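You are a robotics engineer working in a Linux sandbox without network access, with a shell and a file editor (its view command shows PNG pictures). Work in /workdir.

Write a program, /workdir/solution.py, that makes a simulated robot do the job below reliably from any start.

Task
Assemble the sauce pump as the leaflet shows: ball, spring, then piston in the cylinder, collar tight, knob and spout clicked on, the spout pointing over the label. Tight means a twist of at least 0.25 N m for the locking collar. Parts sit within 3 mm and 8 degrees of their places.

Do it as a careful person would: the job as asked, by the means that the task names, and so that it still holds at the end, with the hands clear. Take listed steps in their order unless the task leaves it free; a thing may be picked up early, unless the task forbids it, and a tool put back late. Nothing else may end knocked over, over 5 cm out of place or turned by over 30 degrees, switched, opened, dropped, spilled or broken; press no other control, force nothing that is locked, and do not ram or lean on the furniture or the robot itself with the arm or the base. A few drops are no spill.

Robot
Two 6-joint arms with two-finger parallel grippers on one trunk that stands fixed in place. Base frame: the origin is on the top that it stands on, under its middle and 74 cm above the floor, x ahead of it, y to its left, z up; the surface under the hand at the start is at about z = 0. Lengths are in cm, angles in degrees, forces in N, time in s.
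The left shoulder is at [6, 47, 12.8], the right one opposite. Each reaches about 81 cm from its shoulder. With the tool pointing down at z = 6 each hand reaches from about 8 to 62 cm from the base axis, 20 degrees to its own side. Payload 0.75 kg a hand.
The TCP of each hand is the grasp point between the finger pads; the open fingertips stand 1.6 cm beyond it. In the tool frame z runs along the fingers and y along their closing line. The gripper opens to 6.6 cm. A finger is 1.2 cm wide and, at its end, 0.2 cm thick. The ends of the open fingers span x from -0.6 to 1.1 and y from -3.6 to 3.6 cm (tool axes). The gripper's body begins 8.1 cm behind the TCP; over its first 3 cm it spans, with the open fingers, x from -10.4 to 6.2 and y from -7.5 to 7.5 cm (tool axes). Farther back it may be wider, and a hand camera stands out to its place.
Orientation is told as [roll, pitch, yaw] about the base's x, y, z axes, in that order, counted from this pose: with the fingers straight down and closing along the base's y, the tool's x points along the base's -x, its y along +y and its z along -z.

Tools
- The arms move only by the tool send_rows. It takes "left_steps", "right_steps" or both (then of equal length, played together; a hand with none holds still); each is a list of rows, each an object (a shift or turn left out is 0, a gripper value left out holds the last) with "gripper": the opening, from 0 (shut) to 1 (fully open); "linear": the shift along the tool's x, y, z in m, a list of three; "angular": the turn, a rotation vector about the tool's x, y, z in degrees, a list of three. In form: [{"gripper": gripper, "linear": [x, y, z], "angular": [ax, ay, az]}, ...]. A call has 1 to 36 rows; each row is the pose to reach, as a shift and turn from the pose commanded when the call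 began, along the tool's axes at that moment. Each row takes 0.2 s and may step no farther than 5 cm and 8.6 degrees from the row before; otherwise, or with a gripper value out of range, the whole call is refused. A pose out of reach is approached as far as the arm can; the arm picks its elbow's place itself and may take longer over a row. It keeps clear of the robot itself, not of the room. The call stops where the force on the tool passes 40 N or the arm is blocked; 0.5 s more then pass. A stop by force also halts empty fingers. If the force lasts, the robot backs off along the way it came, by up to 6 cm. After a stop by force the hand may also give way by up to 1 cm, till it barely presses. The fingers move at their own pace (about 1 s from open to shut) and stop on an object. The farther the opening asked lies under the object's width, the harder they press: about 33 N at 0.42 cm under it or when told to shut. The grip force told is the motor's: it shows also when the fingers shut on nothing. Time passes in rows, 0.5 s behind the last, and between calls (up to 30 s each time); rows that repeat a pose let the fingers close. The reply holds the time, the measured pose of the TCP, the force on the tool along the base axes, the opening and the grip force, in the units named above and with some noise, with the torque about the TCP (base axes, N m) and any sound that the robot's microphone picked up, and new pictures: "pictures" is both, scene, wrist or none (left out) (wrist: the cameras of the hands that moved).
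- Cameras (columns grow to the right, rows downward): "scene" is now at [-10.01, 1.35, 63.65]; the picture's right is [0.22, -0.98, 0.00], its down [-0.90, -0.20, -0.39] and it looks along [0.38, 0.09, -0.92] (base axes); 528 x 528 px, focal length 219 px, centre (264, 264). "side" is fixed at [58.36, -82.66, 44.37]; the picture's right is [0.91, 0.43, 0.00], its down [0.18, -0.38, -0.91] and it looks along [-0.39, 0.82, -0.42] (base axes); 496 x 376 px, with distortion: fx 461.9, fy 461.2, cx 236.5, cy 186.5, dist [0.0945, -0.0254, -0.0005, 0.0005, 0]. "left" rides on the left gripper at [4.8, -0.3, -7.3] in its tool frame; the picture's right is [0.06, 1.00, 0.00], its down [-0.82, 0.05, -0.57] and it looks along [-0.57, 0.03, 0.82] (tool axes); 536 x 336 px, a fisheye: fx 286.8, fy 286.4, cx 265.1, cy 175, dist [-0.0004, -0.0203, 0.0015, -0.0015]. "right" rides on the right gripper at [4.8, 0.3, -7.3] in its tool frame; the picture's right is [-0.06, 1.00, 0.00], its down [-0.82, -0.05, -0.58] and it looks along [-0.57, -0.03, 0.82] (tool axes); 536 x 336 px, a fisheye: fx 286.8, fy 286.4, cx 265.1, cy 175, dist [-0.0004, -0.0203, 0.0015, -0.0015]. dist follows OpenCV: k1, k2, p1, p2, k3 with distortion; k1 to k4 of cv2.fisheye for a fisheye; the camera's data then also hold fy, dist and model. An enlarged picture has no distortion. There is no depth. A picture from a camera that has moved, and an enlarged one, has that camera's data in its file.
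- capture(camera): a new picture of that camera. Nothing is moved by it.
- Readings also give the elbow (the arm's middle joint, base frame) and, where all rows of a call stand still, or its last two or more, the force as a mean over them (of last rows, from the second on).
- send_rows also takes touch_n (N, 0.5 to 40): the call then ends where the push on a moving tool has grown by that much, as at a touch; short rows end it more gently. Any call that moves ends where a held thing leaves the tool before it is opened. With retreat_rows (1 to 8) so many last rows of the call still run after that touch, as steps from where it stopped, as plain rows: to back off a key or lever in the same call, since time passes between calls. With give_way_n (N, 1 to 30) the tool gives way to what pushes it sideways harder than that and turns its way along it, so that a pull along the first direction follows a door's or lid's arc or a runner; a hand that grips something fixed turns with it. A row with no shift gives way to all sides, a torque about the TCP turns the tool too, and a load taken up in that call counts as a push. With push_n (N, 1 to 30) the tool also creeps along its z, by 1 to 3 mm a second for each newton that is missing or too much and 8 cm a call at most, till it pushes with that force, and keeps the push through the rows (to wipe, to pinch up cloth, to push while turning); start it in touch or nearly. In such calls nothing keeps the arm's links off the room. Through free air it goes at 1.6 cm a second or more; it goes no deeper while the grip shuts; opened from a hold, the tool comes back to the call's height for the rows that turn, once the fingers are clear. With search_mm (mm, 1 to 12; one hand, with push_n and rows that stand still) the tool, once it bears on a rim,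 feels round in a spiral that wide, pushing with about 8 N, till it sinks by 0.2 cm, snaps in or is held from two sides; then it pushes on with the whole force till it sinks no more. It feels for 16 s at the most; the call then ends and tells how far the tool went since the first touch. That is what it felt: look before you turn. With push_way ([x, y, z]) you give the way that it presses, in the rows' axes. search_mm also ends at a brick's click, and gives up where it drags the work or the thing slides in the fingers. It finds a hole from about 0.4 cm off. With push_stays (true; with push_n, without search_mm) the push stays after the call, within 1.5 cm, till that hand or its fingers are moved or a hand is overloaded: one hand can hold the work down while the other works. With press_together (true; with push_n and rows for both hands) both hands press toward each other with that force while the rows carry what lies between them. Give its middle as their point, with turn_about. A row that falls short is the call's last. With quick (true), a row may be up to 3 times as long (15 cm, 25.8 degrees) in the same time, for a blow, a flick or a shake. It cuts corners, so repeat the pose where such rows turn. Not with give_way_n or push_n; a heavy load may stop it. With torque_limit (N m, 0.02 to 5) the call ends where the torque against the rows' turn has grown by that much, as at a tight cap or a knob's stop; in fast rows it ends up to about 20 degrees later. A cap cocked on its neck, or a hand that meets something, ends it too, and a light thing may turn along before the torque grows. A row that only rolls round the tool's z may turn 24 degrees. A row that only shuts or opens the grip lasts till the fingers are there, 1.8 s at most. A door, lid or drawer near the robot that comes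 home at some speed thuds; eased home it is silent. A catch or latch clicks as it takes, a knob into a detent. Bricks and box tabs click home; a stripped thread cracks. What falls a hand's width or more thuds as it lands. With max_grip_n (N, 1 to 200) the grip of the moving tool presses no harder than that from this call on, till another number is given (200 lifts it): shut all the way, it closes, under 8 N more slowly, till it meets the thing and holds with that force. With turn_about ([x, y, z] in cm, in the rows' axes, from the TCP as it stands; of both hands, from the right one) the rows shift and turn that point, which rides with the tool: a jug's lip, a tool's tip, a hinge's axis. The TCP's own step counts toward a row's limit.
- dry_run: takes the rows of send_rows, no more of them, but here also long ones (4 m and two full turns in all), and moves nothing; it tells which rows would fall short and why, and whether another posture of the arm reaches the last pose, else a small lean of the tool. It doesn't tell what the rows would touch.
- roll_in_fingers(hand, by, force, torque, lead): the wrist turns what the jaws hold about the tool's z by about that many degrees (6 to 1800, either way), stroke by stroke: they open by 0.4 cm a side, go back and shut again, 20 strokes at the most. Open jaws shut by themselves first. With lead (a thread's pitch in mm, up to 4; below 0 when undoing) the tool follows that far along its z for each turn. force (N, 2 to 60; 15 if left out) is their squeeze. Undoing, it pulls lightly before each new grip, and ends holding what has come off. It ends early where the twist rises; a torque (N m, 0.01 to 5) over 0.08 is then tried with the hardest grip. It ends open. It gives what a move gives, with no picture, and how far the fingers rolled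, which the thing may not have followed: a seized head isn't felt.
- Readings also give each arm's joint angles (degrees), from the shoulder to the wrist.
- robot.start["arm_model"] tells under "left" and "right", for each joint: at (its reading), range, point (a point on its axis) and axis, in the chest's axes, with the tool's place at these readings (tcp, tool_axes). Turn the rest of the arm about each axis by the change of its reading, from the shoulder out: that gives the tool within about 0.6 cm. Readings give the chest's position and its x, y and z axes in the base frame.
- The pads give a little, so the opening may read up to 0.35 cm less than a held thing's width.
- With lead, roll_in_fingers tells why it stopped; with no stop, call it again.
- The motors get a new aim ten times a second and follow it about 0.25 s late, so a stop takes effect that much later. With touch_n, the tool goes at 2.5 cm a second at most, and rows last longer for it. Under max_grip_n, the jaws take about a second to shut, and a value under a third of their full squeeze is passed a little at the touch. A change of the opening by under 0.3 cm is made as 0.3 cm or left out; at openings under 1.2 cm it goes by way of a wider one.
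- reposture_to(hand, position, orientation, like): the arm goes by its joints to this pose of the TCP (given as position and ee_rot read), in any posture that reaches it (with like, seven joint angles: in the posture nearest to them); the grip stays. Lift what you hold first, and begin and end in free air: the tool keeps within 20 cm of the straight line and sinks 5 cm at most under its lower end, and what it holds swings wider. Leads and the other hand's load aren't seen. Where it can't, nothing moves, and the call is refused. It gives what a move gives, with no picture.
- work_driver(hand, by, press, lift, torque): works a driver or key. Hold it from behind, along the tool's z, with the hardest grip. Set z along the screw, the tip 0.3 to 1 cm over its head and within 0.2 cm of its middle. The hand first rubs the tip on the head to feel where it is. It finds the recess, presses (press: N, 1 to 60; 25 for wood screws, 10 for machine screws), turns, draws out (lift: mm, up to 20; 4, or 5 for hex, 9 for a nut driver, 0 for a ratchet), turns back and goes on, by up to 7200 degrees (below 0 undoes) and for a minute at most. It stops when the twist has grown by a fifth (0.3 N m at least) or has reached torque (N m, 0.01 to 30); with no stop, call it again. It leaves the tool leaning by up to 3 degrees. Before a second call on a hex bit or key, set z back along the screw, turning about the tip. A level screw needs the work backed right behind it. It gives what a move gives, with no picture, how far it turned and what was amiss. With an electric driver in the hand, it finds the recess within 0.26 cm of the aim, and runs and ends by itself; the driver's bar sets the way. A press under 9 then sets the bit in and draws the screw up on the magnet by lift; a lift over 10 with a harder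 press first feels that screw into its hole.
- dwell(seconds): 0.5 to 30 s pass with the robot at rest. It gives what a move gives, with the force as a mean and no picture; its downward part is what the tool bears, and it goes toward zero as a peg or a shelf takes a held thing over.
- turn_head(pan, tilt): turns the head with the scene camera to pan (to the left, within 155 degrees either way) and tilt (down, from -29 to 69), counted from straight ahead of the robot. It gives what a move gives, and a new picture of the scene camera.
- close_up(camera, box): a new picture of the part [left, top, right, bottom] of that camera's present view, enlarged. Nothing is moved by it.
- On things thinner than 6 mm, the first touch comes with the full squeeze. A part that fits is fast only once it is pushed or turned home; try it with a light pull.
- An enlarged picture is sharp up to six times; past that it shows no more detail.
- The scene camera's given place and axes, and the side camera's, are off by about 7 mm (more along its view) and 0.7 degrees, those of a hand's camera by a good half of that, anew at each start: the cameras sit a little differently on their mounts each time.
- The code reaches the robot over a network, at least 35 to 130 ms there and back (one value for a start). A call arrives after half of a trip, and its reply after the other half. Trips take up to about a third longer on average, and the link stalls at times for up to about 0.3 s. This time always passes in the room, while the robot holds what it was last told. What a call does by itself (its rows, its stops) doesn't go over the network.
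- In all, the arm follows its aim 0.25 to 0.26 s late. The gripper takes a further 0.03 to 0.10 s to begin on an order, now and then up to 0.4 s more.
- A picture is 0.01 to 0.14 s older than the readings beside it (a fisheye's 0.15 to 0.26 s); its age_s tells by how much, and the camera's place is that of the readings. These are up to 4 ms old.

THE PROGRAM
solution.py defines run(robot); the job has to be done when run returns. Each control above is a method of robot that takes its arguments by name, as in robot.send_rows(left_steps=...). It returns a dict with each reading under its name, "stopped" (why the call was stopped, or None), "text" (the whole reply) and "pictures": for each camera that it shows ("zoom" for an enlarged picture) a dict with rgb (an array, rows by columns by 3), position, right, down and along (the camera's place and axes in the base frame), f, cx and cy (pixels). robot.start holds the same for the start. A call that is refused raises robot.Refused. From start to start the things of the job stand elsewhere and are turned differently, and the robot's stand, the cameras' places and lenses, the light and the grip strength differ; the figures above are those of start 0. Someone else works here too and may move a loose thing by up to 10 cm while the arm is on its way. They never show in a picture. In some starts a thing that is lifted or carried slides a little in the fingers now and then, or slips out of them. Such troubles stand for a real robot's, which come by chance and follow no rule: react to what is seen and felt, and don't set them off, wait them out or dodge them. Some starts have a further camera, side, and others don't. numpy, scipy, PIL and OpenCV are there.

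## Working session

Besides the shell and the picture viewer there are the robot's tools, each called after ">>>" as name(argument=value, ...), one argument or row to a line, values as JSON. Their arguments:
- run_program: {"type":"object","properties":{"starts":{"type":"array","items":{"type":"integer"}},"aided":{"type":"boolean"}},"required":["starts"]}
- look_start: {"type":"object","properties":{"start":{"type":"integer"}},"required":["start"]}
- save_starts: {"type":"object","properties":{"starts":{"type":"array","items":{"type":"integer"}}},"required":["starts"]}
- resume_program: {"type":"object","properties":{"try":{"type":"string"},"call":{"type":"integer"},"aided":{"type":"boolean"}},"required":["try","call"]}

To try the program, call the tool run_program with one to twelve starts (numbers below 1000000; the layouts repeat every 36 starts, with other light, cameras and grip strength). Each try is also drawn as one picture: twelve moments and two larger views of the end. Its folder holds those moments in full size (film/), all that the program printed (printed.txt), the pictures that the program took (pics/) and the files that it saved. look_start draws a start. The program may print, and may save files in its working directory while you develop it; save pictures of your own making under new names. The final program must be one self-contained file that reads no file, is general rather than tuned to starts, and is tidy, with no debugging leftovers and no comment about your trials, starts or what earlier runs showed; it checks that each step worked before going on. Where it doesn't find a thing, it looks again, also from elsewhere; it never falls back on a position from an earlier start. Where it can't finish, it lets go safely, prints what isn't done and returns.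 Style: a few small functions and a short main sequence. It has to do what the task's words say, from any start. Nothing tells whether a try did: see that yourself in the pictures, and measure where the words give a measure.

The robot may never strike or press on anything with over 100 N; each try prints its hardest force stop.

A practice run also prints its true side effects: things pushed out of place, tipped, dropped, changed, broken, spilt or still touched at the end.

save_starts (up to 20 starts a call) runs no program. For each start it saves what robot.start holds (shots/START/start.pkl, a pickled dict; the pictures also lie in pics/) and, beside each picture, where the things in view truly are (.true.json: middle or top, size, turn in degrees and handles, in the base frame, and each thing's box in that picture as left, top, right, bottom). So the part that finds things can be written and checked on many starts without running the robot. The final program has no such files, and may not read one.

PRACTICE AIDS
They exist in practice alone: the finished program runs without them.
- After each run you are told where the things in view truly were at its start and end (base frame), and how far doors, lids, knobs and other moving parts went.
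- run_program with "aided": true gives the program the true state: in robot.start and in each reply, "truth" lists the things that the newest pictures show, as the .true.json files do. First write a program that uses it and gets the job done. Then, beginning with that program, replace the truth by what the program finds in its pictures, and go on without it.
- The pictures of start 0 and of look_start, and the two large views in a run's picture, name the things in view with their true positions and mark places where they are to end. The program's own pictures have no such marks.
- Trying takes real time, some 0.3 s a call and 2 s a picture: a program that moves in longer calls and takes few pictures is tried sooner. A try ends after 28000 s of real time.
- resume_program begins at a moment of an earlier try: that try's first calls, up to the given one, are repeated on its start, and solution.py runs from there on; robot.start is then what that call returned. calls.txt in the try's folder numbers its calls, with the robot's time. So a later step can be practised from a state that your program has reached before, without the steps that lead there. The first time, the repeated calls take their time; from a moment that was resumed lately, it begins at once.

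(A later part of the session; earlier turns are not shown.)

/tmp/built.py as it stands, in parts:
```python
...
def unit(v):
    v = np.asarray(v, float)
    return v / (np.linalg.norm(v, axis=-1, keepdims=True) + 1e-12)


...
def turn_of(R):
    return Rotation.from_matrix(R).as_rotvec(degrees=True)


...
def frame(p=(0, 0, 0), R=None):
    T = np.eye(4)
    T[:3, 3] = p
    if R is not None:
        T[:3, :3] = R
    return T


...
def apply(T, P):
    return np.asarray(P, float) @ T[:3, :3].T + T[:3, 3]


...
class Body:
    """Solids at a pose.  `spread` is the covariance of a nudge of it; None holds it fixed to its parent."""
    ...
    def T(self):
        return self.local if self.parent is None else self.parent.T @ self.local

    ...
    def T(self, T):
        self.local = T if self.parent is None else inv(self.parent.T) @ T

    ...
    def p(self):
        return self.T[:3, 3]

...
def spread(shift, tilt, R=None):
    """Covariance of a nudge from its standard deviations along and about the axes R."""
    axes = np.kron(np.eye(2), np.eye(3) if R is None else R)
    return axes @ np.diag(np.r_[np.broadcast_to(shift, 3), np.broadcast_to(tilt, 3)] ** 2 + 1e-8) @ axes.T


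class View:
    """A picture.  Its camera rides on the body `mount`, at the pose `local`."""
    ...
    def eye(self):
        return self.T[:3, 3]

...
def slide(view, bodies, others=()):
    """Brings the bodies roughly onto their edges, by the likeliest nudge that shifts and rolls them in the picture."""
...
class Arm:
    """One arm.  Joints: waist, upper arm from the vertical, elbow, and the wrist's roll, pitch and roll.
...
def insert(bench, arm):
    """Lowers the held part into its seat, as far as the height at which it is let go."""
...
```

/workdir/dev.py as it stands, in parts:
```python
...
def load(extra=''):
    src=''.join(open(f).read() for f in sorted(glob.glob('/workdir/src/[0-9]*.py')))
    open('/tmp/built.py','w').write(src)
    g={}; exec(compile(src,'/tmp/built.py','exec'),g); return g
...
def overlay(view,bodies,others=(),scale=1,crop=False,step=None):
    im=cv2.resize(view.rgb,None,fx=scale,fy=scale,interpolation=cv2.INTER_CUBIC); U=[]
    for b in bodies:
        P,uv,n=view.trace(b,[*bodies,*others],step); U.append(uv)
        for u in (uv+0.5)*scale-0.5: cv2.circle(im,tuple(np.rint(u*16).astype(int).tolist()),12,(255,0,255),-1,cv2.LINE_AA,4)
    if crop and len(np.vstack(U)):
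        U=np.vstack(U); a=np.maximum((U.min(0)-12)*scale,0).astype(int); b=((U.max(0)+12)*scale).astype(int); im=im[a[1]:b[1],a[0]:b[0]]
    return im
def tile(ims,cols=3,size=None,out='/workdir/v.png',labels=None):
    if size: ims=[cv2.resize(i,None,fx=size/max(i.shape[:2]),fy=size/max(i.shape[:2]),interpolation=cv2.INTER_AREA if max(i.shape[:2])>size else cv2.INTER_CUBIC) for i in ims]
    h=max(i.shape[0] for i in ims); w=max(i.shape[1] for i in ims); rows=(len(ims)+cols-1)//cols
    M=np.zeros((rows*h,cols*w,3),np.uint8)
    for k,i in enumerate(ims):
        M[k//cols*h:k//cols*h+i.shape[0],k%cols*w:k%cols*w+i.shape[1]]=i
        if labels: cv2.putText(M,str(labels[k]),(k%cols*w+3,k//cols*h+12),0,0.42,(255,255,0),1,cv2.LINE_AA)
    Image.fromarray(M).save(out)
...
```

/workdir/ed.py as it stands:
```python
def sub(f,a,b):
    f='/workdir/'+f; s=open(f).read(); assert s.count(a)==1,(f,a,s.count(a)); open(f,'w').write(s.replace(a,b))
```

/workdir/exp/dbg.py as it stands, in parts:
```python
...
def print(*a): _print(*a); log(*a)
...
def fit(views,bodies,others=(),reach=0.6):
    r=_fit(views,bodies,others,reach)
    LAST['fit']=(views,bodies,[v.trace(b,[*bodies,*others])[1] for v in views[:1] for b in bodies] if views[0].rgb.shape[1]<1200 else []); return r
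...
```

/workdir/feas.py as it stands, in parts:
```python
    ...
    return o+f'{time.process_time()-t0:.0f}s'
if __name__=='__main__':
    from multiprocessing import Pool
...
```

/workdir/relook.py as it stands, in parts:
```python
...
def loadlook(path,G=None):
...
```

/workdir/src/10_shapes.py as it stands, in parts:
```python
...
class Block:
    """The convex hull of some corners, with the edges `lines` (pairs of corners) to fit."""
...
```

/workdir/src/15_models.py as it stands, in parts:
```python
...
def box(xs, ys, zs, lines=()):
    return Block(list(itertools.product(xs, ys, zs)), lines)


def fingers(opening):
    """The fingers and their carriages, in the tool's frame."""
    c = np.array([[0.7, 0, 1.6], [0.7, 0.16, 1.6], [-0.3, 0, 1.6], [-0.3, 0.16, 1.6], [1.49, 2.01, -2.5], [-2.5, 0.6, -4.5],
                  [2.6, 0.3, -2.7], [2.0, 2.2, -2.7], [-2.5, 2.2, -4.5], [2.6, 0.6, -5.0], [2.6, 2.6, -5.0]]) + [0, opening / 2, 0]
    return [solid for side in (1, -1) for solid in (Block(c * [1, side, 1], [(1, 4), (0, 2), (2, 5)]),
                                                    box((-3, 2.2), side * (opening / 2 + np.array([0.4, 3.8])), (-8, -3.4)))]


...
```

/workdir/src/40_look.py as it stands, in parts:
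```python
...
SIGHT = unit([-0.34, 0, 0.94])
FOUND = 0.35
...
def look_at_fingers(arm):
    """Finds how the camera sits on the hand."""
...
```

```bash
cd /workdir; cat dev.py | head -40; cat > /tmp/j.py <<'E'
import sys,glob,re,pickle
sys.path.insert(0,'/workdir')
from relook import *
for run in sorted(glob.glob('runs/034_start*')):
    for f in sorted(glob.glob(run+'/look*.pkl')):
        d=pickle.load(open(f,'rb')); T,sp,par,st=d['pre']['things'].get('jar',(0,0,0,0))
        if par in('left','right'):
            pts=[apply(T,(*p,7.9)) for p in ((4.85,0),(-4.85,0),(0,6.65),(0,-6.65))]
            k=np.argmin([np.linalg.norm(p) for p in pts])
            print(f[9:],d['ok'],k,pts[k].round(2),'up',T[:3,2].round(3),'normal',T[:3,0 if k<2 else 1].round(3))
E
python3 /tmp/j.py | head -70
```

```text
import glob,pickle,json,sys,os
def load(extra=''):
    src=''.join(open(f).read() for f in sorted(glob.glob('/workdir/src/[0-9]*.py')))
    open('/tmp/built.py','w').write(src)
    g={}; exec(compile(src,'/tmp/built.py','exec'),g); return g
globals().update({k:v for k,v in load().items() if not k.startswith('__')})
from PIL import Image
NAMES={'sauce pump stand':'stand','sauce jar':'jar','pump lid':'lid','pump cylinder':'cylinder','valve ball':'ball','pump spring':'spring','pump piston':'piston','locking collar':'collar','plunger knob':'knob','pump spout':'spout','leaflet':'leaflet'}
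def camT(pic):
    R=np.column_stack([pic['right'],pic['down'],pic['along']]); u,s,vt=np.linalg.svd(R)
    return frame(pic['position'],u@vt)
def fitted(view,bodies,others=(),size=320,step=None,margin=0.08):
    U=[view.trace(b,[*bodies,*others],step)[1] for b in bodies]; A=np.vstack(U)
    if not len(A): return cv2.resize(view.rgb,(size,size))
    c=(A.min(0)+A.max(0))/2; k=size/(np.ptp(A,axis=0).max()*(1+2*margin)+6)
    M=np.array([[k,0,size/2-k*c[0]],[0,k,size/2-k*c[1]]]); im=cv2.warpAffine(view.rgb,M,(size,size),flags=cv2.INTER_CUBIC)
    for j,uv in enumerate(U):
        for u in uv*k+M[:,2]: cv2.circle(im,tuple(np.rint(u*16).astype(int).tolist()),6,[(255,0,255),(255,255,0),(0,255,255),(255,128,0)][j%4],-1,cv2.LINE_AA,4)
    return im
def overlay(view,bodies,others=(),scale=1,crop=False,step=None):
    im=cv2.resize(view.rgb,None,fx=scale,fy=scale,interpolation=cv2.INTER_CUBIC); U=[]
    for b in bodies:
        P,uv,n=view.trace(b,[*bodies,*others],step); U.append(uv)
        for u in (uv+0.5)*scale-0.5: cv2.circle(im,tuple(np.rint(u*16).astype(int).tolist()),12,(255,0,255),-1,cv2.LINE_AA,4)
    if crop and len(np.vstack(U)):
        U=np.vstack(U); a=np.maximum((U.min(0)-12)*scale,0).astype(int); b=((U.max(0)+12)*scale).astype(int); im=im[a[1]:b[1],a[0]:b[0]]
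    return im
def tile(ims,cols=3,size=None,out='/workdir/v.png',labels=None):
    if size: ims=[cv2.resize(i,None,fx=size/max(i.shape[:2]),fy=size/max(i.shape[:2]),interpolation=cv2.INTER_AREA if max(i.shape[:2])>size else cv2.INTER_CUBIC) for i in ims]
    h=max(i.shape[0] for i in ims); w=max(i.shape[1] for i in ims); rows=(len(ims)+cols-1)//cols
    M=np.zeros((rows*h,cols*w,3),np.uint8)
    for k,i in enumerate(ims):
        M[k//cols*h:k//cols*h+i.shape[0],k%cols*w:k%cols*w+i.shape[1]]=i
        if labels: cv2.putText(M,str(labels[k]),(k%cols*w+3,k//cols*h+12),0,0.42,(255,255,0),1,cv2.LINE_AA)
    Image.fromarray(M).save(out)
np.set_printoptions(precision=2,suppress=True,linewidth=170)
def rectify(view,T,xr,yr,k=60,grid=1.0):
    """plane spanned by T's first two axes; x right, y up"""
    xs=np.arange(xr[0],xr[1],1/k); ys=np.arange(yr[1],yr[0],-1/k); X,Y=np.meshgrid(xs,ys)
    uv=view.project(apply(T,np.stack([X,Y,0*X],-1))).astype(np.float32)
start0/look010.pkl False 3 [ 0.3  -0.    0.74] up [-0.35  0.   -0.94] normal [-0.01  1.    0.01]
start0/look011.pkl False 3 [ 0.3  -0.    0.74] up [-0.35  0.   -0.94] normal [-0.01  1.    0.01]
start0/look012.pkl False 3 [ 0.3  -0.    0.74] up [-0.35  0.   -0.94] normal [-0.01  1.    0.01]
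start1/look010.pkl True 1 [-0.02 -0.    0.53] up [-0.34  0.   -0.94] normal [0. 1. 0.]
start1/look011.pkl True 1 [-0.13  0.04  0.45] up [-0.34  0.01 -0.94] normal [-0.    1.    0.01]
start10/look013.pkl True 3 [0.04 0.01 0.68] up [ 0.64 -0.01 -0.77] normal [-0.    1.   -0.01]
start10/look014.pkl True 3 [-0.1   0.08  0.74] up [ 0.64 -0.   -0.77] normal [ 0.  1. -0.]
start11/look010.pkl True 3 [0.07 0.   0.65] up [-0.17 -0.   -0.98] normal [ 0.  1. -0.]
start11/look011.pkl True 3 [0.05 0.05 0.64] up [-0.14  0.   -0.99] normal [-0.  1.  0.]
start11/look012.pkl True 3 [0.05 0.03 0.65] up [-0.13 -0.   -0.99] normal [-0.  1.  0.]
start11/look013.pkl True 3 [0.13 0.03 0.68] up [-0.14 -0.   -0.99] normal [ 0.  1. -0.]
start11/look014.pkl True 3 [0.15 0.02 0.68] up [-0.15 -0.   -0.99] normal [ 0.  1. -0.]
start11/look015.pkl True 3 [0.17 0.02 0.78] up [-0.2  -0.   -0.98] normal [ 0.  1. -0.]
start11/look016.pkl True 3 [ 0.07 -0.01  0.87] up [-0.21 -0.   -0.98] normal [-0.  1. -0.]
start11/look017.pkl True 3 [ 0.29 -0.04  1.  ] up [-0.3  -0.01 -0.95] normal [-0.    1.   -0.01]
start11/look018.pkl True 3 [ 0.16 -0.05  0.94] up [-0.27  0.   -0.96] normal [ 0.01  1.   -0.  ]
start11/look019.pkl True 3 [ 0.17 -0.06  0.99] up [-0.32  0.01 -0.95] normal [0.02 1.   0.  ]
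start11/look020.pkl True 3 [ 0.12 -0.03  0.96] up [-0.33  0.   -0.94] normal [ 0.01  1.   -0.  ]
start11/look021.pkl True 3 [0.43 0.01 1.09] up [-0.34 -0.   -0.94] normal [-0.01  1.    0.  ]
start11/look022.pkl False 3 [ 0.35 -0.06  1.04] up [-0.37 -0.   -0.93] normal [-0.  1.  0.]
start12/look009.pkl True 1 [ 0.11 -0.    0.78] up [ 0.  0. -1.] normal [0.01 1.   0.  ]
start12/look010.pkl True 1 [0.11 0.07 0.62] up [-0.01 -0.01 -1.  ] normal [-0.    1.   -0.01]
start2/look012.pkl True 3 [ 0.26 -0.    0.76] up [-0.34  0.   -0.94] normal [ 0.  1. -0.]
start2/look013.pkl True 3 [ 0.26 -0.05  0.61] up [-0.35  0.   -0.94] normal [-0.  1.  0.]
start2/look014.pkl True 3 [0.27 0.01 0.69] up [-0.35 -0.   -0.94] normal [-0.  1. -0.]
start2/look015.pkl True 3 [0.22 0.07 0.62] up [-0.38  0.   -0.93] normal [0. 1. 0.]
start2/look016.pkl True 3 [0.21 0.18 0.54] up [-0.37  0.01 -0.93] normal [0.   1.   0.01]
start2/look017.pkl True 3 [0.22 0.28 0.49] up [-0.33  0.01 -0.94] normal [0.   1.   0.01]
start2/look018.pkl True 3 [0.25 0.23 0.47] up [-0.34  0.01 -0.94] normal [-0.    1.    0.02]
start2/look019.pkl True 3 [0.27 0.26 0.35] up [-0.33  0.02 -0.94] normal [-0.01  1.    0.02]
start3/look009.pkl True 0 [ 0.03 -0.    0.51] up [-0.17  0.   -0.98] normal [0. 1. 0.]
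start3/look010.pkl True 0 [0.04 0.19 0.36] up [-0.16  0.02 -0.99] normal [0.02 1.   0.02]
start4/look011.pkl True 0 [0.17 0.   0.55] up [-0.  0. -1.] normal [ 0. -1. -0.]
start4/look012.pkl True 0 [0.2  0.08 0.09] up [-0.04 -0.04 -1.  ] normal [-0.   -1.    0.04]
start5/look011.pkl True 3 [ 0.24 -0.    0.62] up [-0.    0.01 -1.  ] normal [-0.    1.    0.01]
start5/look012.pkl True 3 [-0.03  0.03  0.63] up [-0.01  0.02 -1.  ] normal [0.   1.   0.02]
start7/look009.pkl True 2 [ 0.1  -0.    0.67] up [-0.34  0.   -0.94] normal [-0. -1. -0.]
start7/look010.pkl True 2 [0.07 0.04 0.61] up [-0.36 -0.01 -0.93] normal [ 0.   -1.    0.01]
start8/look010.pkl True 0 [0.21 0.01 0.68] up [-0.18 -0.01 -0.98] normal [-0.   -1.    0.01]
start8/look011.pkl True 0 [0.29 0.03 0.93] up [-0.18  0.01 -0.98] normal [ 0.   -1.   -0.01]
start9/look010.pkl True 3 [ 0.15 -0.    0.61] up [ 0.  0. -1.] normal [ 0. -1. -0.]
start9/look011.pkl True 3 [-0.04 -0.06  0.56] up [ 0.01 -0.01 -1.  ] normal [ 0.01 -1.    0.01]
start9/look012.pkl True 3 [-0.07 -0.1   0.69] up [ 0.04 -0.   -1.  ] normal [ 0.01 -1.    0.  ]
start9/look013.pkl True 3 [-0.08 -0.09  0.75] up [ 0.06 -0.   -1.  ] normal [ 0.01 -1.    0.  ]
start9/look014.pkl True 3 [-0.07 -0.1   0.89] up [ 0.09  0.   -1.  ] normal [ 0. -1. -0.]
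start9/look015.pkl True 3 [-0.17 -0.1   0.95] up [ 0.03  0.   -1.  ] normal [ 0. -1. -0.]
start9/look016.pkl True 3 [-0.18 -0.1   1.02] up [ 0.05  0.01 -1.  ] normal [ 0.   -1.   -0.01]
start9/look017.pkl True 3 [-0.3  -0.09  1.17] up [ 0.01  0.01 -1.  ] normal [-0.   -1.   -0.01]
start9/look018.pkl True 3 [-0.29 -0.1   1.14] up [ 0.01  0.04 -1.  ] normal [ 0.   -1.   -0.04]
start9/look019.pkl True 3 [-0.7  -0.09  1.1 ] up [ 0.06  0.01 -1.  ] normal [-0.   -1.   -0.01]
start9/look020.pkl False 3 [-0.67 -0.1   0.85] up [ 0.06  0.04 -1.  ] normal [-0.   -1.   -0.04]
start9/look021.pkl True 3 [-0.67 -0.1   0.85] up [ 0.06  0.04 -1.  ] normal [-0.   -1.   -0.04]
```

```bash
cd /workdir; cat > /tmp/j2.py <<'E'
import sys
sys.path.insert(0,'/workdir')
from relook import *
ims=[]
for run,k in (('9',10),('0',10),('2',12),('11',10)):
    view,groups,bodies,others,d=loadlook(f'runs/034_start{run}/look{k:03d}.pkl')
    view.rgb=np.clip((view.rgb/255.)**0.6*255,0,255).astype(np.uint8)
    ims.append(overlay(view,bodies+[view.mount],others,scale=1.4))
    print(run,d['truth']['jar'],view.rgb.shape)
tile(ims,2)
E
python3 /tmp/j2.py
```

```text
9 {'name': 'sauce jar', 'centre': [16.9, -3.3, 14.9], 'size': [10.0, 13.6, 8.6], 'yaw': -19.0, 'tilt': 1, 'foot_top_z': [10.4, 19.4]} (336, 536, 3)
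0 {'name': 'sauce jar', 'centre': [29.0, -16.4, 18.2], 'size': [10.0, 13.6, 8.6], 'yaw': -107.0, 'tilt': 0, 'foot_top_z': [13.9, 22.6]} (336, 536, 3)
2 {'name': 'sauce jar', 'centre': [16.1, -9.1, 19.1], 'size': [10.0, 13.6, 8.6], 'yaw': -101.0, 'tilt': 1, 'foot_top_z': [14.7, 23.5]} (336, 536, 3)
11 {'name': 'sauce jar', 'centre': [25.4, -11.9, 15.7], 'size': [10.0, 13.6, 8.6], 'yaw': 91.0, 'tilt': 1, 'foot_top_z': [11.4, 20.1]} (336, 536, 3)
```

View /workdir/v.png

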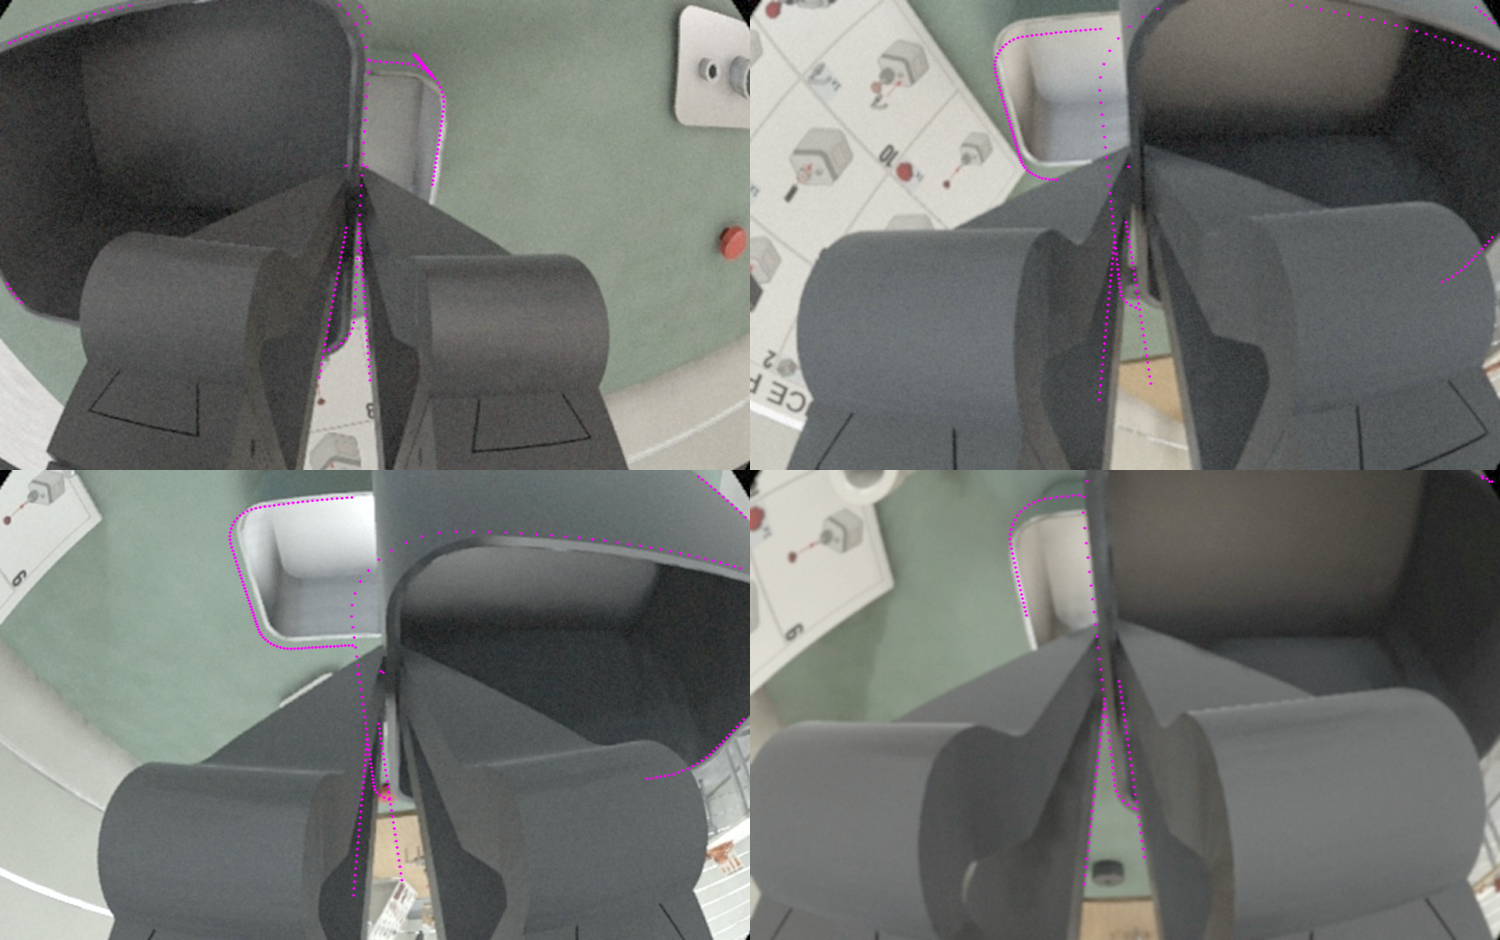

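```bash
cd /workdir; cat > /tmp/j3.py <<'E'
import sys
sys.path.insert(0,'/workdir')
from relook import *
class R: pass
ims=[];labs=[]
for s in range(36):
    r=R(); r.start=pickle.load(open(f'shots/{s}/start.pkl','rb')); out=[]
    for n in('left','right'):
        arm=Arm(r,n)
        lens = Body("lens", [], np.eye(4), spread(0.3, 0.02))
        hand = Body("hand", arm.hand.solids, np.eye(4), step=0.15)
        view = View(arm.lens, lens, arm.mount)
        slide(view, [hand]); a=lens.p.copy()
        fit([view], [hand], reach=0.3)
        out.append(f'{n[0]} {lens.p} m{hand.match:.2f}/{hand.seen}')
        if s in(0,2,9,11): ims.append(overlay(view,[hand],scale=1.0)[120:]); labs.append(f'{s}{n}')
    print(s,*out)
tile(ims,2,labels=labs)
E
python3 /tmp/j3.py
```

```text
0 l [0.04 0.23 0.12] m0.87/84 r [-0.02 -0.05 -0.18] m0.50/84
1 l [-0.06 -0.32  0.42] m0.91/84 r [ 0.   -0.01 -0.33] m0.81/84
2 l [ 0.02  0.39 -0.09] m0.84/84 r [ 0.94 -0.01 -0.1 ] m0.51/84
3 l [-0.57  0.01  0.33] m0.96/82 r [-0.25  0.03 -0.12] m0.86/82
4 l [-0.34 -0.02  0.07] m0.81/82 r [-0.18 -0.13 -0.36] m0.93/82
5 l [-0.36  0.15 -0.18] m0.53/82 r [ 0.18 -0.32 -0.16] m0.97/84
6 l [-0.16  0.03 -0.31] m0.90/82 r [ 0.09 -0.19 -0.19] m0.84/84
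7 l [-0.16  0.12  0.33] m0.90/84 r [-0.08 -0.12  0.14] m0.85/84
8 l [-0.18 -0.31  0.32] m0.93/84 r [-0.36  0.33 -0.19] m0.88/82
9 l [ 0.25  0.41 -0.62] m0.96/84 r [-0.31  0.18  0.04] m0.89/84
10 l [ 0.18  0.02 -0.21] m0.94/84 r [-0.42 -0.42 -0.11] m0.90/82
11 l [-0.1  -0.03  0.13] m0.97/84 r [-0.81  0.23  0.62] m0.92/82
12 l [-1.16 -0.04 -0.02] m0.67/82 r [ 0.08 -0.16 -0.5 ] m0.79/84
13 l [ 0.01 -0.28 -0.15] m0.94/84 r [-0.18  0.17  0.24] m0.45/84
14 l [-0.31 -0.11  0.04] m0.96/82 r [0.56 0.3  0.07] m0.77/84
15 l [0.22 0.2  0.07] m0.97/84 r [-0.31  0.35  0.37] m0.93/84
16 l [ 0.31 -0.23  0.14] m0.84/84 r [-0.07 -0.21  0.25] m0.88/84
17 l [-0.07  0.22 -0.38] m0.92/84 r [-0.11 -0.01 -0.29] m0.87/84
18 l [ 0.42  0.02 -0.14] m0.91/84 r [-0.27  0.12 -0.24] m0.94/82
19 l [-0.2  -0.23  0.48] m0.91/84 r [-0.26 -0.26  0.37] m0.85/84
20 l [-0.69 -0.32  0.4 ] m0.92/82 r [-0.51 -0.15  0.04] m0.93/82
21 l [-0.26  0.29 -0.21] m0.98/82 r [-0.36  0.03  0.12] m0.92/84
22 l [-0.2  -0.1  -0.03] m0.93/82 r [0.12 0.21 0.03] m0.85/84
23 l [-0.24 -0.34  0.34] m0.96/84 r [-0.49 -0.04  0.4 ] m0.89/84
24 l [-0.11  0.2   0.18] m0.94/84 r [-0.2   0.02 -0.01] m0.72/82
25 l [ 0.16  0.21 -0.17] m0.97/84 r [-0.3  -0.27  0.16] m0.91/84
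26 l [-0.3  -0.21 -0.28] m0.98/82 r [-0.26  0.04 -0.19] m0.93/82
27 l [ 0.08 -0.06  0.02] m0.92/84 r [ 0.29 -0.32 -0.28] m0.90/84
28 l [-0.11  0.13  0.17] m0.95/84 r [ 0.14 -0.03 -0.16] m0.88/84
29 l [-0.8  -0.3   0.29] m0.74/82 r [-1.1  -0.02 -0.12] m0.79/82
30 l [ 0.32 -0.32 -0.14] m0.91/84 r [ 0.18 -0.29 -0.27] m0.91/84
31 l [-0.14  0.07 -0.21] m0.92/84 r [ 0.08  0.11 -0.53] m0.87/84
32 l [-1.14 -0.25  0.31] m0.44/82 r [-0.41  0.3  -0.06] m0.90/82
33 l [-0.39 -0.26 -0.04] m0.87/82 r [-0.45  0.02  0.24] m0.91/82
34 l [-0.31  0.42 -0.04] m0.91/82 r [-0.36 -0.35 -0.23] m0.75/82
35 l [-0.2   0.28 -0.61] m0.93/82 r [-0.01 -0.37 -0.04] m0.59/84
```

View /workdir/v.png

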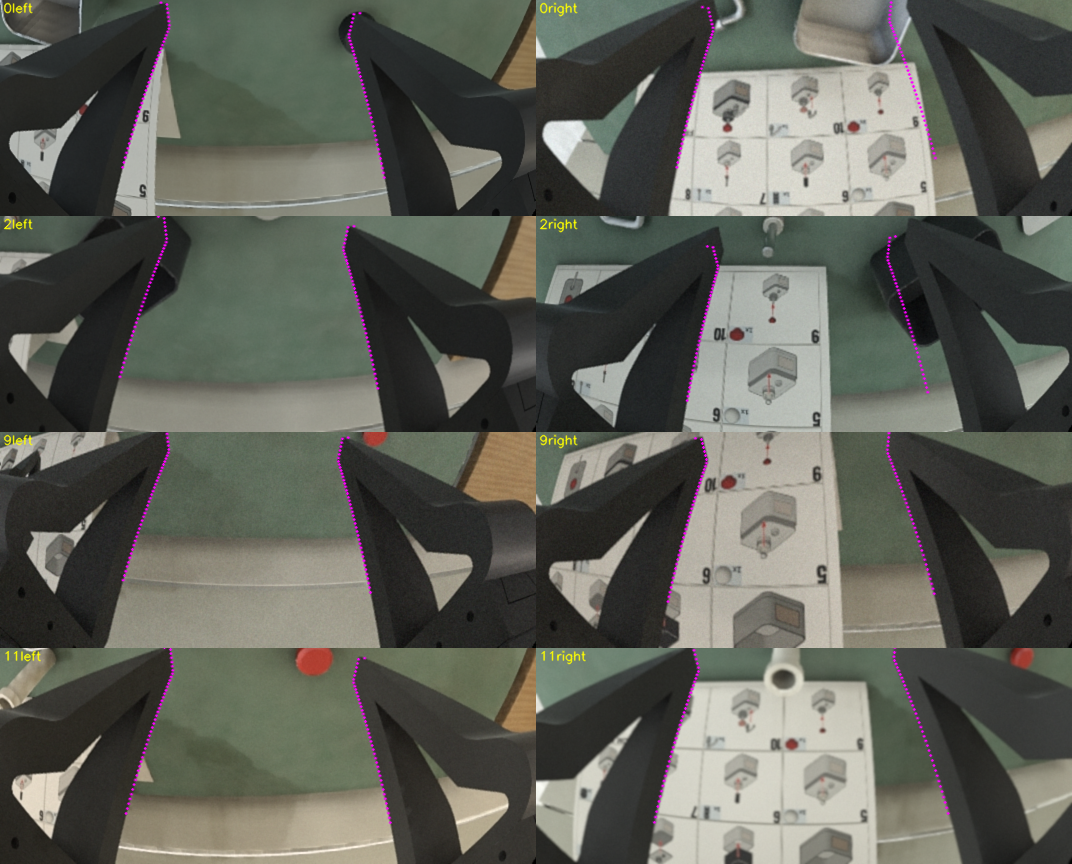

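```bash
cd /workdir; cat > /tmp/j4.py <<'E'
import sys
sys.path.insert(0,'/workdir')
from relook import *
class R: pass
class Wire:
    def __init__(s,lines): s.l=np.array(lines,float); s.box=np.array([s.l.reshape(-1,3).min(0),s.l.reshape(-1,3).max(0)])
    def edges(s,eye,step):
        for a,b in s.l:
            share=(np.arange(n:=max(3,int(np.linalg.norm(b-a)/step)))+.5)[:,None]/n
            yield a+share*(b-a),np.tile(unit(b-a),(n,1))
    def holds(s,P): return np.zeros(len(P),bool)
L=np.array([[[0.7,0.16,1.6],[1.49,2.01,-2.5]],[[0.7,0,1.6],[-0.3,0,1.6]],[[-0.3,0,1.6],[-2.5,0.6,-4.5]]])
def wires(w,L=L): return [Wire((L+[0,w/2,0])*[1,s,1]) for s in(1,-1)]
if __name__=='__main__':
  ims=[];labs=[]
  for s in range(36):
    r=R(); r.start=pickle.load(open(f'shots/{s}/start.pkl','rb')); out=[]
    for n in('left','right'):
        arm=Arm(r,n)
        lens = Body("lens", [], np.eye(4), spread(0.3, 0.4))
        hand = Body("hand", wires(arm.width), np.eye(4), step=0.15)
        view = View(arm.lens, lens, arm.mount)
        slide(view, [hand]); a=lens.p.copy()
        fit([view], [hand], reach=0.6)
        out.append(f'{n[0]} {lens.p} {turn_of(lens.T[:3,:3])} m{hand.match:.2f}/{hand.seen}')
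        if s in(0,11): ims.append(overlay(view,[hand],scale=3.0)[330:,150:1450]); labs.append(f'{s}{n}')
    print(s,*out)
  tile(ims[1::2],1,labels=labs[1::2])
E
python3 /tmp/j4.py
```

```text
0 l [0.06 0.23 0.17] [-0.07  0.1  -0.04] m0.90/156 r [-0.37 -0.22 -0.46] [ 0.18  0.05 -0.21] m0.55/158
1 l [-0.04 -0.31  0.41] [-0.04  0.17  0.18] m0.91/153 r [ 0.01 -0.01 -0.31] [ 0.06 -0.01  0.  ] m0.82/158
2 l [ 0.02  0.38 -0.07] [ 0.12  0.07 -0.2 ] m0.87/157 r [ 0.07 -0.49  0.21] [ 0.14 -0.05 -0.11] m0.87/156
3 l [-0.56  0.01  0.34] [-0.09  0.16 -0.08] m0.97/157 r [-0.25  0.03 -0.12] [-0.04  0.06  0.08] m0.90/158
4 l [-0.25 -0.01  0.47] [-0.13  0.14  0.11] m0.95/154 r [-0.17 -0.13 -0.35] [ 0.09 -0.08 -0.15] m0.94/158
5 l [-0.78  0.44  0.54] [ 0.   -0.01 -0.2 ] m0.96/156 r [ 0.19 -0.31 -0.14] [-0.1   0.02  0.16] m0.96/158
6 l [-0.17  0.03 -0.31] [-0.05  0.01 -0.04] m0.90/158 r [ 0.09 -0.18 -0.17] [-0.14  0.04  0.2 ] m0.86/158
7 l [-0.16  0.12  0.35] [-0.11 -0.04 -0.02] m0.91/156 r [-0.08 -0.11  0.14] [-0.14  0.02  0.17] m0.86/157
8 l [-0.17 -0.32  0.31] [ 0.11  0.12 -0.12] m0.96/157 r [-0.35  0.34 -0.19] [-0.1   0.16  0.13] m0.92/158
9 l [ 0.24  0.41 -0.6 ] [-0.04  0.04 -0.04] m0.92/158 r [-0.3   0.17  0.04] [ 0.09  0.05 -0.18] m0.89/158
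10 l [ 0.18  0.02 -0.2 ] [-0.03 -0.05 -0.02] m0.95/158 r [-0.41 -0.42 -0.08] [0.19 0.05 0.02] m0.89/158
11 l [-0.09 -0.03  0.13] [-0.03 -0.07 -0.02] m0.98/157 r [-0.79  0.25  0.61] [-0.24  0.19  0.19] m0.93/156
12 l [-0.66  0.24  0.25] [-0.22  0.27  0.63] m0.57/158 r [ 0.08 -0.16 -0.49] [ 0.15 -0.   -0.06] m0.86/158
13 l [ 0.02 -0.27 -0.15] [-0.06  0.08  0.1 ] m0.92/158 r [-0.65 -0.13  0.37] [0.   0.18 0.02] m0.89/157
14 l [-0.3  -0.11  0.04] [-0.01  0.09 -0.02] m0.96/158 r [ 0.5   0.29 -0.42] [ 0.07  0.14 -0.11] m0.92/158
15 l [0.23 0.2  0.09] [-0.06 -0.03  0.06] m0.96/156 r [-0.3   0.36  0.35] [-0.05  0.08  0.03] m0.90/157
16 l [ 0.19 -0.23 -0.54] [-0.06 -0.18  0.03] m0.95/158 r [-0.07 -0.2   0.25] [-0.09  0.17  0.15] m0.90/156
17 l [-0.07  0.21 -0.37] [-0.05  0.13 -0.11] m0.93/158 r [-0.1  -0.   -0.28] [-0.11  0.04  0.04] m0.90/158
18 l [ 0.43  0.02 -0.13] [-0.13  0.1   0.11] m0.93/158 r [-0.26  0.13 -0.25] [-0.13  0.18  0.17] m0.93/158
19 l [-0.18 -0.22  0.48] [-0.15  0.03  0.18] m0.93/154 r [-0.26 -0.26  0.37] [0.07 0.06 0.01] m0.88/156
20 l [-0.68 -0.33  0.38] [ 0.11  0.17 -0.1 ] m0.95/157 r [-0.49 -0.13  0.05] [-0.21  0.15  0.4 ] m0.91/158
21 l [-0.26  0.28 -0.19] [-0.04  0.08 -0.15] m0.98/158 r [-0.35  0.02  0.14] [ 0.1  -0.06 -0.11] m0.90/158
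22 l [-0.2  -0.1  -0.02] [-0.15  0.07  0.02] m0.93/158 r [0.13 0.22 0.03] [-0.08 -0.05  0.12] m0.85/157
23 l [-0.23 -0.34  0.32] [ 0.03  0.19 -0.03] m0.97/157 r [-0.47 -0.05  0.41] [-0.01  0.08 -0.05] m0.90/156
24 l [-0.1   0.19  0.18] [-0.06  0.18 -0.08] m0.96/157 r [-0.05  0.01  0.77] [ 0.07 -0.04 -0.07] m0.93/150
25 l [ 0.16  0.2  -0.16] [ 0.08  0.15 -0.2 ] m0.94/158 r [-0.3  -0.25  0.17] [-0.16  0.07  0.27] m0.91/157
26 l [-0.3  -0.21 -0.29] [-0.02  0.14  0.02] m0.97/158 r [-0.24  0.03 -0.17] [ 0.05  0.25 -0.1 ] m0.94/158
27 l [ 0.08 -0.07  0.02] [-0.01  0.1  -0.1 ] m0.88/157 r [ 0.3  -0.31 -0.26] [-0.13  0.13  0.2 ] m0.90/158
28 l [-0.11  0.13  0.17] [-0.    0.04  0.01] m0.94/157 r [ 0.14 -0.04 -0.16] [0.01 0.15 0.05] m0.91/158
29 l [-0.42 -0.1   0.43] [-0.07  0.15  0.34] m0.66/157 r [-0.94 -0.02  0.58] [ 0.02 -0.04  0.07] m0.93/157
30 l [ 0.33 -0.32 -0.13] [ 0.05 -0.01 -0.1 ] m0.92/158 r [ 0.18 -0.3  -0.25] [ 0.03  0.01 -0.01] m0.92/158
31 l [-0.14  0.06 -0.2 ] [ 0.14  0.03 -0.24] m0.94/158 r [ 0.07  0.12 -0.53] [-0.1   0.18  0.23] m0.89/158
32 l [-0.03 -0.98  0.22] [-0.04  0.06  0.07] m0.94/157 r [-0.4   0.3  -0.05] [ 0.03  0.12 -0.03] m0.92/158
33 l [-0.39 -0.27 -0.05] [-0.    0.01 -0.06] m0.86/158 r [-0.43  0.02  0.25] [-0.02  0.11 -0.07] m0.91/157
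34 l [-0.31  0.42 -0.03] [-0.12  0.07 -0.02] m0.92/158 r [-0.22 -0.35  0.44] [-0.01  0.2  -0.03] m0.85/155
35 l [-0.2   0.27 -0.6 ] [ 0.04  0.2  -0.23] m0.93/158 r [-0.19 -0.45  0.15] [-0.2   0.19  0.37] m0.89/157
```

View /workdir/v.png

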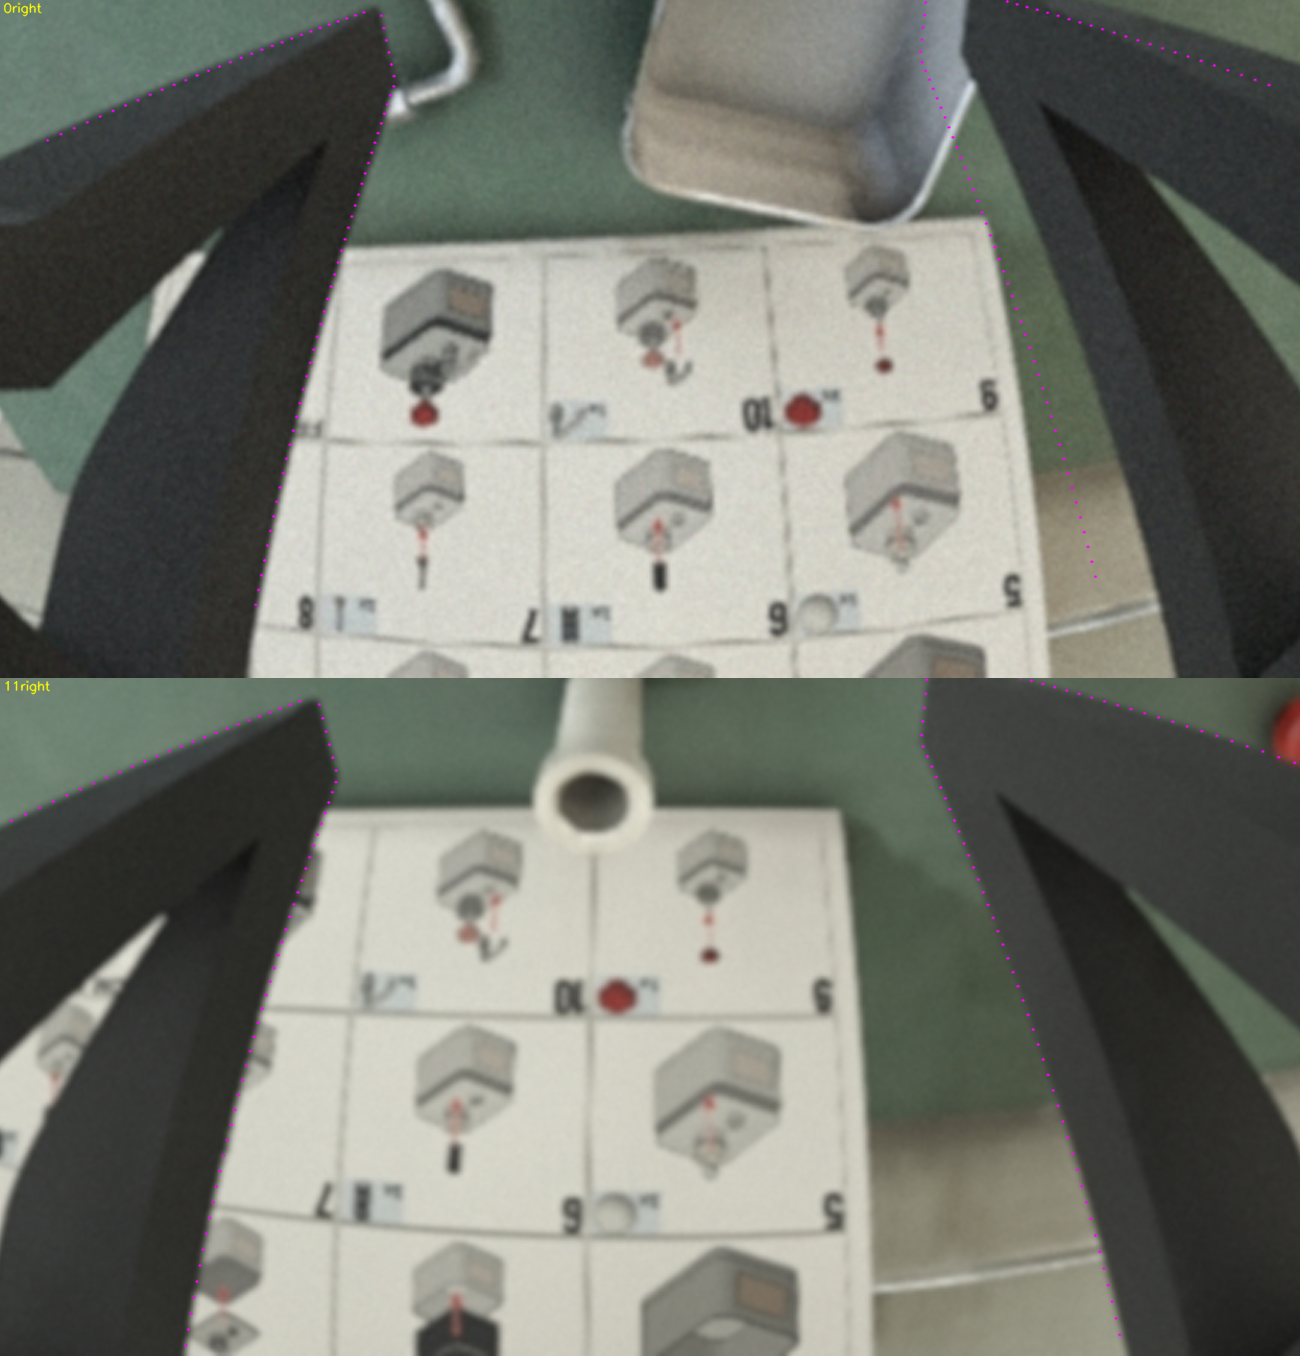

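```bash
cd /workdir; cat ed.py; cat > /tmp/e.py <<'E'
from ed import sub
sub('src/15_models.py','''def fingers(opening):
    """The fingers and their carriages, in the tool's frame."""
    c = np.array([[0.7, 0, 1.6], [0.7, 0.16, 1.6], [-0.3, 0, 1.6], [-0.3, 0.16, 1.6], [1.49, 2.01, -2.5], [-2.5, 0.6, -4.5],
                  [2.6, 0.3, -2.7], [2.0, 2.2, -2.7], [-2.5, 2.2, -4.5], [2.6, 0.6, -5.0], [2.6, 2.6, -5.0]]) + [0, opening / 2, 0]
    return [solid for side in (1, -1) for solid in (Block(c * [1, side, 1], [(1, 4), (0, 2), (2, 5)]),
                                                    box((-3, 2.2), side * (opening / 2 + np.array([0.4, 3.8])), (-8, -3.4)))]
''','''FINGER = np.array([[0.7, 0, 1.6], [0.7, 0.16, 1.6], [-0.3, 0, 1.6], [1.49, 2.01, -2.5], [-2.5, 0.6, -4.5], [-0.3, 0.16, 1.6],
                   [2.6, 0.3, -2.7], [2.0, 2.2, -2.7], [-2.5, 2.2, -4.5], [2.6, 0.6, -5.0], [2.6, 2.6, -5.0]])


def fingers(opening):
    """The fingers and their carriages, in the tool's frame."""
    return [solid for side in (1, -1) for solid in (Block((FINGER + [0, opening / 2, 0]) * [1, side, 1]),
                                                    box((-3, 2.2), side * (opening / 2 + np.array([0.4, 3.8])), (-8, -3.4)))]


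def finger_edges(opening):
    """The edges of the fingers that the hand's camera sees against the background."""
    return [Block((FINGER[:5] + [0, opening / 2, 0]) * [1, side, 1], [(1, 3), (0, 2), (2, 4)]) for side in (1, -1)]
''')
sub('src/40_look.py','''    lens = Body("lens", [], np.eye(4), spread(0.3, 0.02))
    hand = Body("hand", arm.hand.solids, np.eye(4), step=0.15)
    view = View(arm.lens, lens, arm.mount)
    slide(view, [hand])
    fit([view], [hand], reach=0.3)
    if hand.match > FOUND:
        arm.lens_shift = lens.p
''','''    pictures, fits = (arm.lens, arm.robot.capture(camera=arm.name)["pictures"][arm.name]), []
    hand = Body("hand", finger_edges(arm.width), np.eye(4), step=0.15)
    for picture, depth in itertools.product(pictures, (-0.8, -0.4, 0, 0.4, 0.8)):
        lens = Body("lens", [], frame(depth * SIGHT), spread(0.4, 0.02))
        slide(View(picture, lens, arm.mount), [hand])
        fit([View(picture, lens, arm.mount) for picture in pictures], [hand])
        fits.append((hand.match, lens.p))
    arm.lens_shift = max(fits, key=lambda pair: pair[0])[1]
''')
E
python3 /tmp/e.py; cat > /tmp/j5.py <<'E'
import sys,time
sys.path.insert(0,'/workdir')
from relook import *
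class R:
    def capture(s,camera): return s.start
S={}
for s in range(36):
    r=R(); r.start=pickle.load(open(f'shots/{s}/start.pkl','rb')); out=[]
    for n in('left','right'):
        arm=Arm(r,n); t=time.time(); look_at_fingers(arm); t=time.time()-t
        hand = Body("hand", finger_edges(arm.width), np.eye(4), step=0.15); lens = Body("lens", [], frame(arm.lens_shift), spread(0.4, 0.02))
        fit([View(arm.lens,lens,arm.mount)],[hand]); S[s,n]=(arm.lens_shift,arm.mount)
        out.append(f'{n[0]} {arm.lens_shift} m{hand.match:.2f}/{hand.seen}')
    print(s,*out,round(t,1))
pickle.dump(S,open('/tmp/shifts.pkl','wb'))
E
OMP_NUM_THREADS=1 python3 /tmp/j5.py
```

```text
def sub(f,a,b):
    f='/workdir/'+f; s=open(f).read(); assert s.count(a)==1,(f,a,s.count(a)); open(f,'w').write(s.replace(a,b))
0 l [0.06 0.23 0.14] m0.90/156 r [-0.74 -0.49  0.28] m0.91/158 1.2
1 l [-0.06 -0.32  0.42] m0.90/153 r [ 0.02 -0.01 -0.34] m0.82/158 1.2
2 l [ 0.01  0.38 -0.06] m0.86/158 r [ 0.07 -0.48  0.21] m0.87/156 1.2
3 l [-0.57  0.01  0.34] m0.96/157 r [-0.24  0.03 -0.13] m0.90/158 1.2
4 l [-0.25 -0.01  0.46] m0.95/154 r [-0.16 -0.13 -0.38] m0.93/158 1.3
5 l [-0.79  0.44  0.56] m0.95/156 r [ 0.19 -0.31 -0.17] m0.96/158 1.3
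6 l [-0.17  0.03 -0.31] m0.90/158 r [ 0.1  -0.19 -0.2 ] m0.85/158 1.3
7 l [-0.17  0.12  0.37] m0.91/156 r [-0.09 -0.12  0.16] m0.86/157 1.3
8 l [-0.17 -0.32  0.3 ] m0.95/157 r [-0.35  0.33 -0.21] m0.91/158 1.4
9 l [ 0.25  0.41 -0.64] m0.92/158 r [-0.29  0.18  0.02] m0.89/158 1.3
10 l [ 0.19  0.02 -0.22] m0.95/158 r [-0.41 -0.42 -0.07] m0.89/158 1.5
11 l [-0.09 -0.03  0.13] m0.98/157 r [-0.8   0.24  0.63] m0.93/156 1.4
12 l [-0.94 -0.03  1.1 ] m0.88/151 r [ 0.09 -0.16 -0.53] m0.86/158 1.3
13 l [ 0.02 -0.28 -0.18] m0.92/158 r [-0.66 -0.14  0.38] m0.89/157 1.4
14 l [-0.3  -0.11  0.03] m0.96/158 r [ 0.51  0.3  -0.47] m0.92/158 1.3
15 l [0.23 0.2  0.08] m0.96/156 r [-0.3   0.36  0.34] m0.90/157 1.3
16 l [ 0.2  -0.23 -0.57] m0.95/158 r [-0.07 -0.21  0.25] m0.90/156 1.4
17 l [-0.06  0.21 -0.41] m0.93/158 r [-0.1  -0.   -0.32] m0.90/158 1.2
18 l [ 0.44  0.02 -0.16] m0.93/157 r [-0.26  0.13 -0.28] m0.93/158 1.1
19 l [-0.18 -0.23  0.47] m0.93/153 r [-0.26 -0.26  0.37] m0.88/156 1.1
20 l [-0.69 -0.33  0.39] m0.95/158 r [-0.5  -0.14  0.03] m0.77/158 1.1
21 l [-0.26  0.29 -0.21] m0.98/158 r [-0.34  0.03  0.12] m0.90/157 1.1
22 l [-0.2  -0.1  -0.03] m0.93/158 r [0.14 0.22 0.01] m0.85/157 1.2
23 l [-0.25 -0.34  0.35] m0.96/157 r [-0.48 -0.05  0.41] m0.90/156 1.1
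24 l [-0.11  0.19  0.18] m0.96/156 r [-0.06  0.01  0.8 ] m0.93/150 1.2
25 l [ 0.17  0.21 -0.19] m0.93/158 r [-0.3  -0.26  0.17] m0.90/157 1.2
26 l [-0.29 -0.21 -0.32] m0.97/158 r [-0.24  0.04 -0.21] m0.93/158 1.1
27 l [ 0.09 -0.06 -0.  ] m0.87/157 r [ 0.3  -0.32 -0.3 ] m0.89/158 1.1
28 l [-0.1   0.13  0.16] m0.94/157 r [ 0.15 -0.04 -0.19] m0.91/158 1.1
29 l [-0.65 -0.29  1.06] m0.95/149 r [-0.95 -0.02  0.62] m0.93/157 1.1
30 l [ 0.34 -0.32 -0.16] m0.92/158 r [ 0.19 -0.3  -0.28] m0.92/158 1.1
31 l [-0.13  0.06 -0.23] m0.93/158 r [ 0.08  0.12 -0.57] m0.88/158 1.0
32 l [-0.04 -0.98  0.23] m0.93/157 r [-0.39  0.3  -0.08] m0.91/158 1.0
33 l [-0.39 -0.27 -0.04] m0.86/158 r [-0.44  0.02  0.26] m0.91/157 1.0
34 l [-0.32  0.42 -0.  ] m0.92/158 r [-0.24 -0.35  0.46] m0.84/155 1.0
35 l [-0.2   0.27 -0.63] m0.92/158 r [-0.19 -0.46  0.12] m0.82/157 1.1
```

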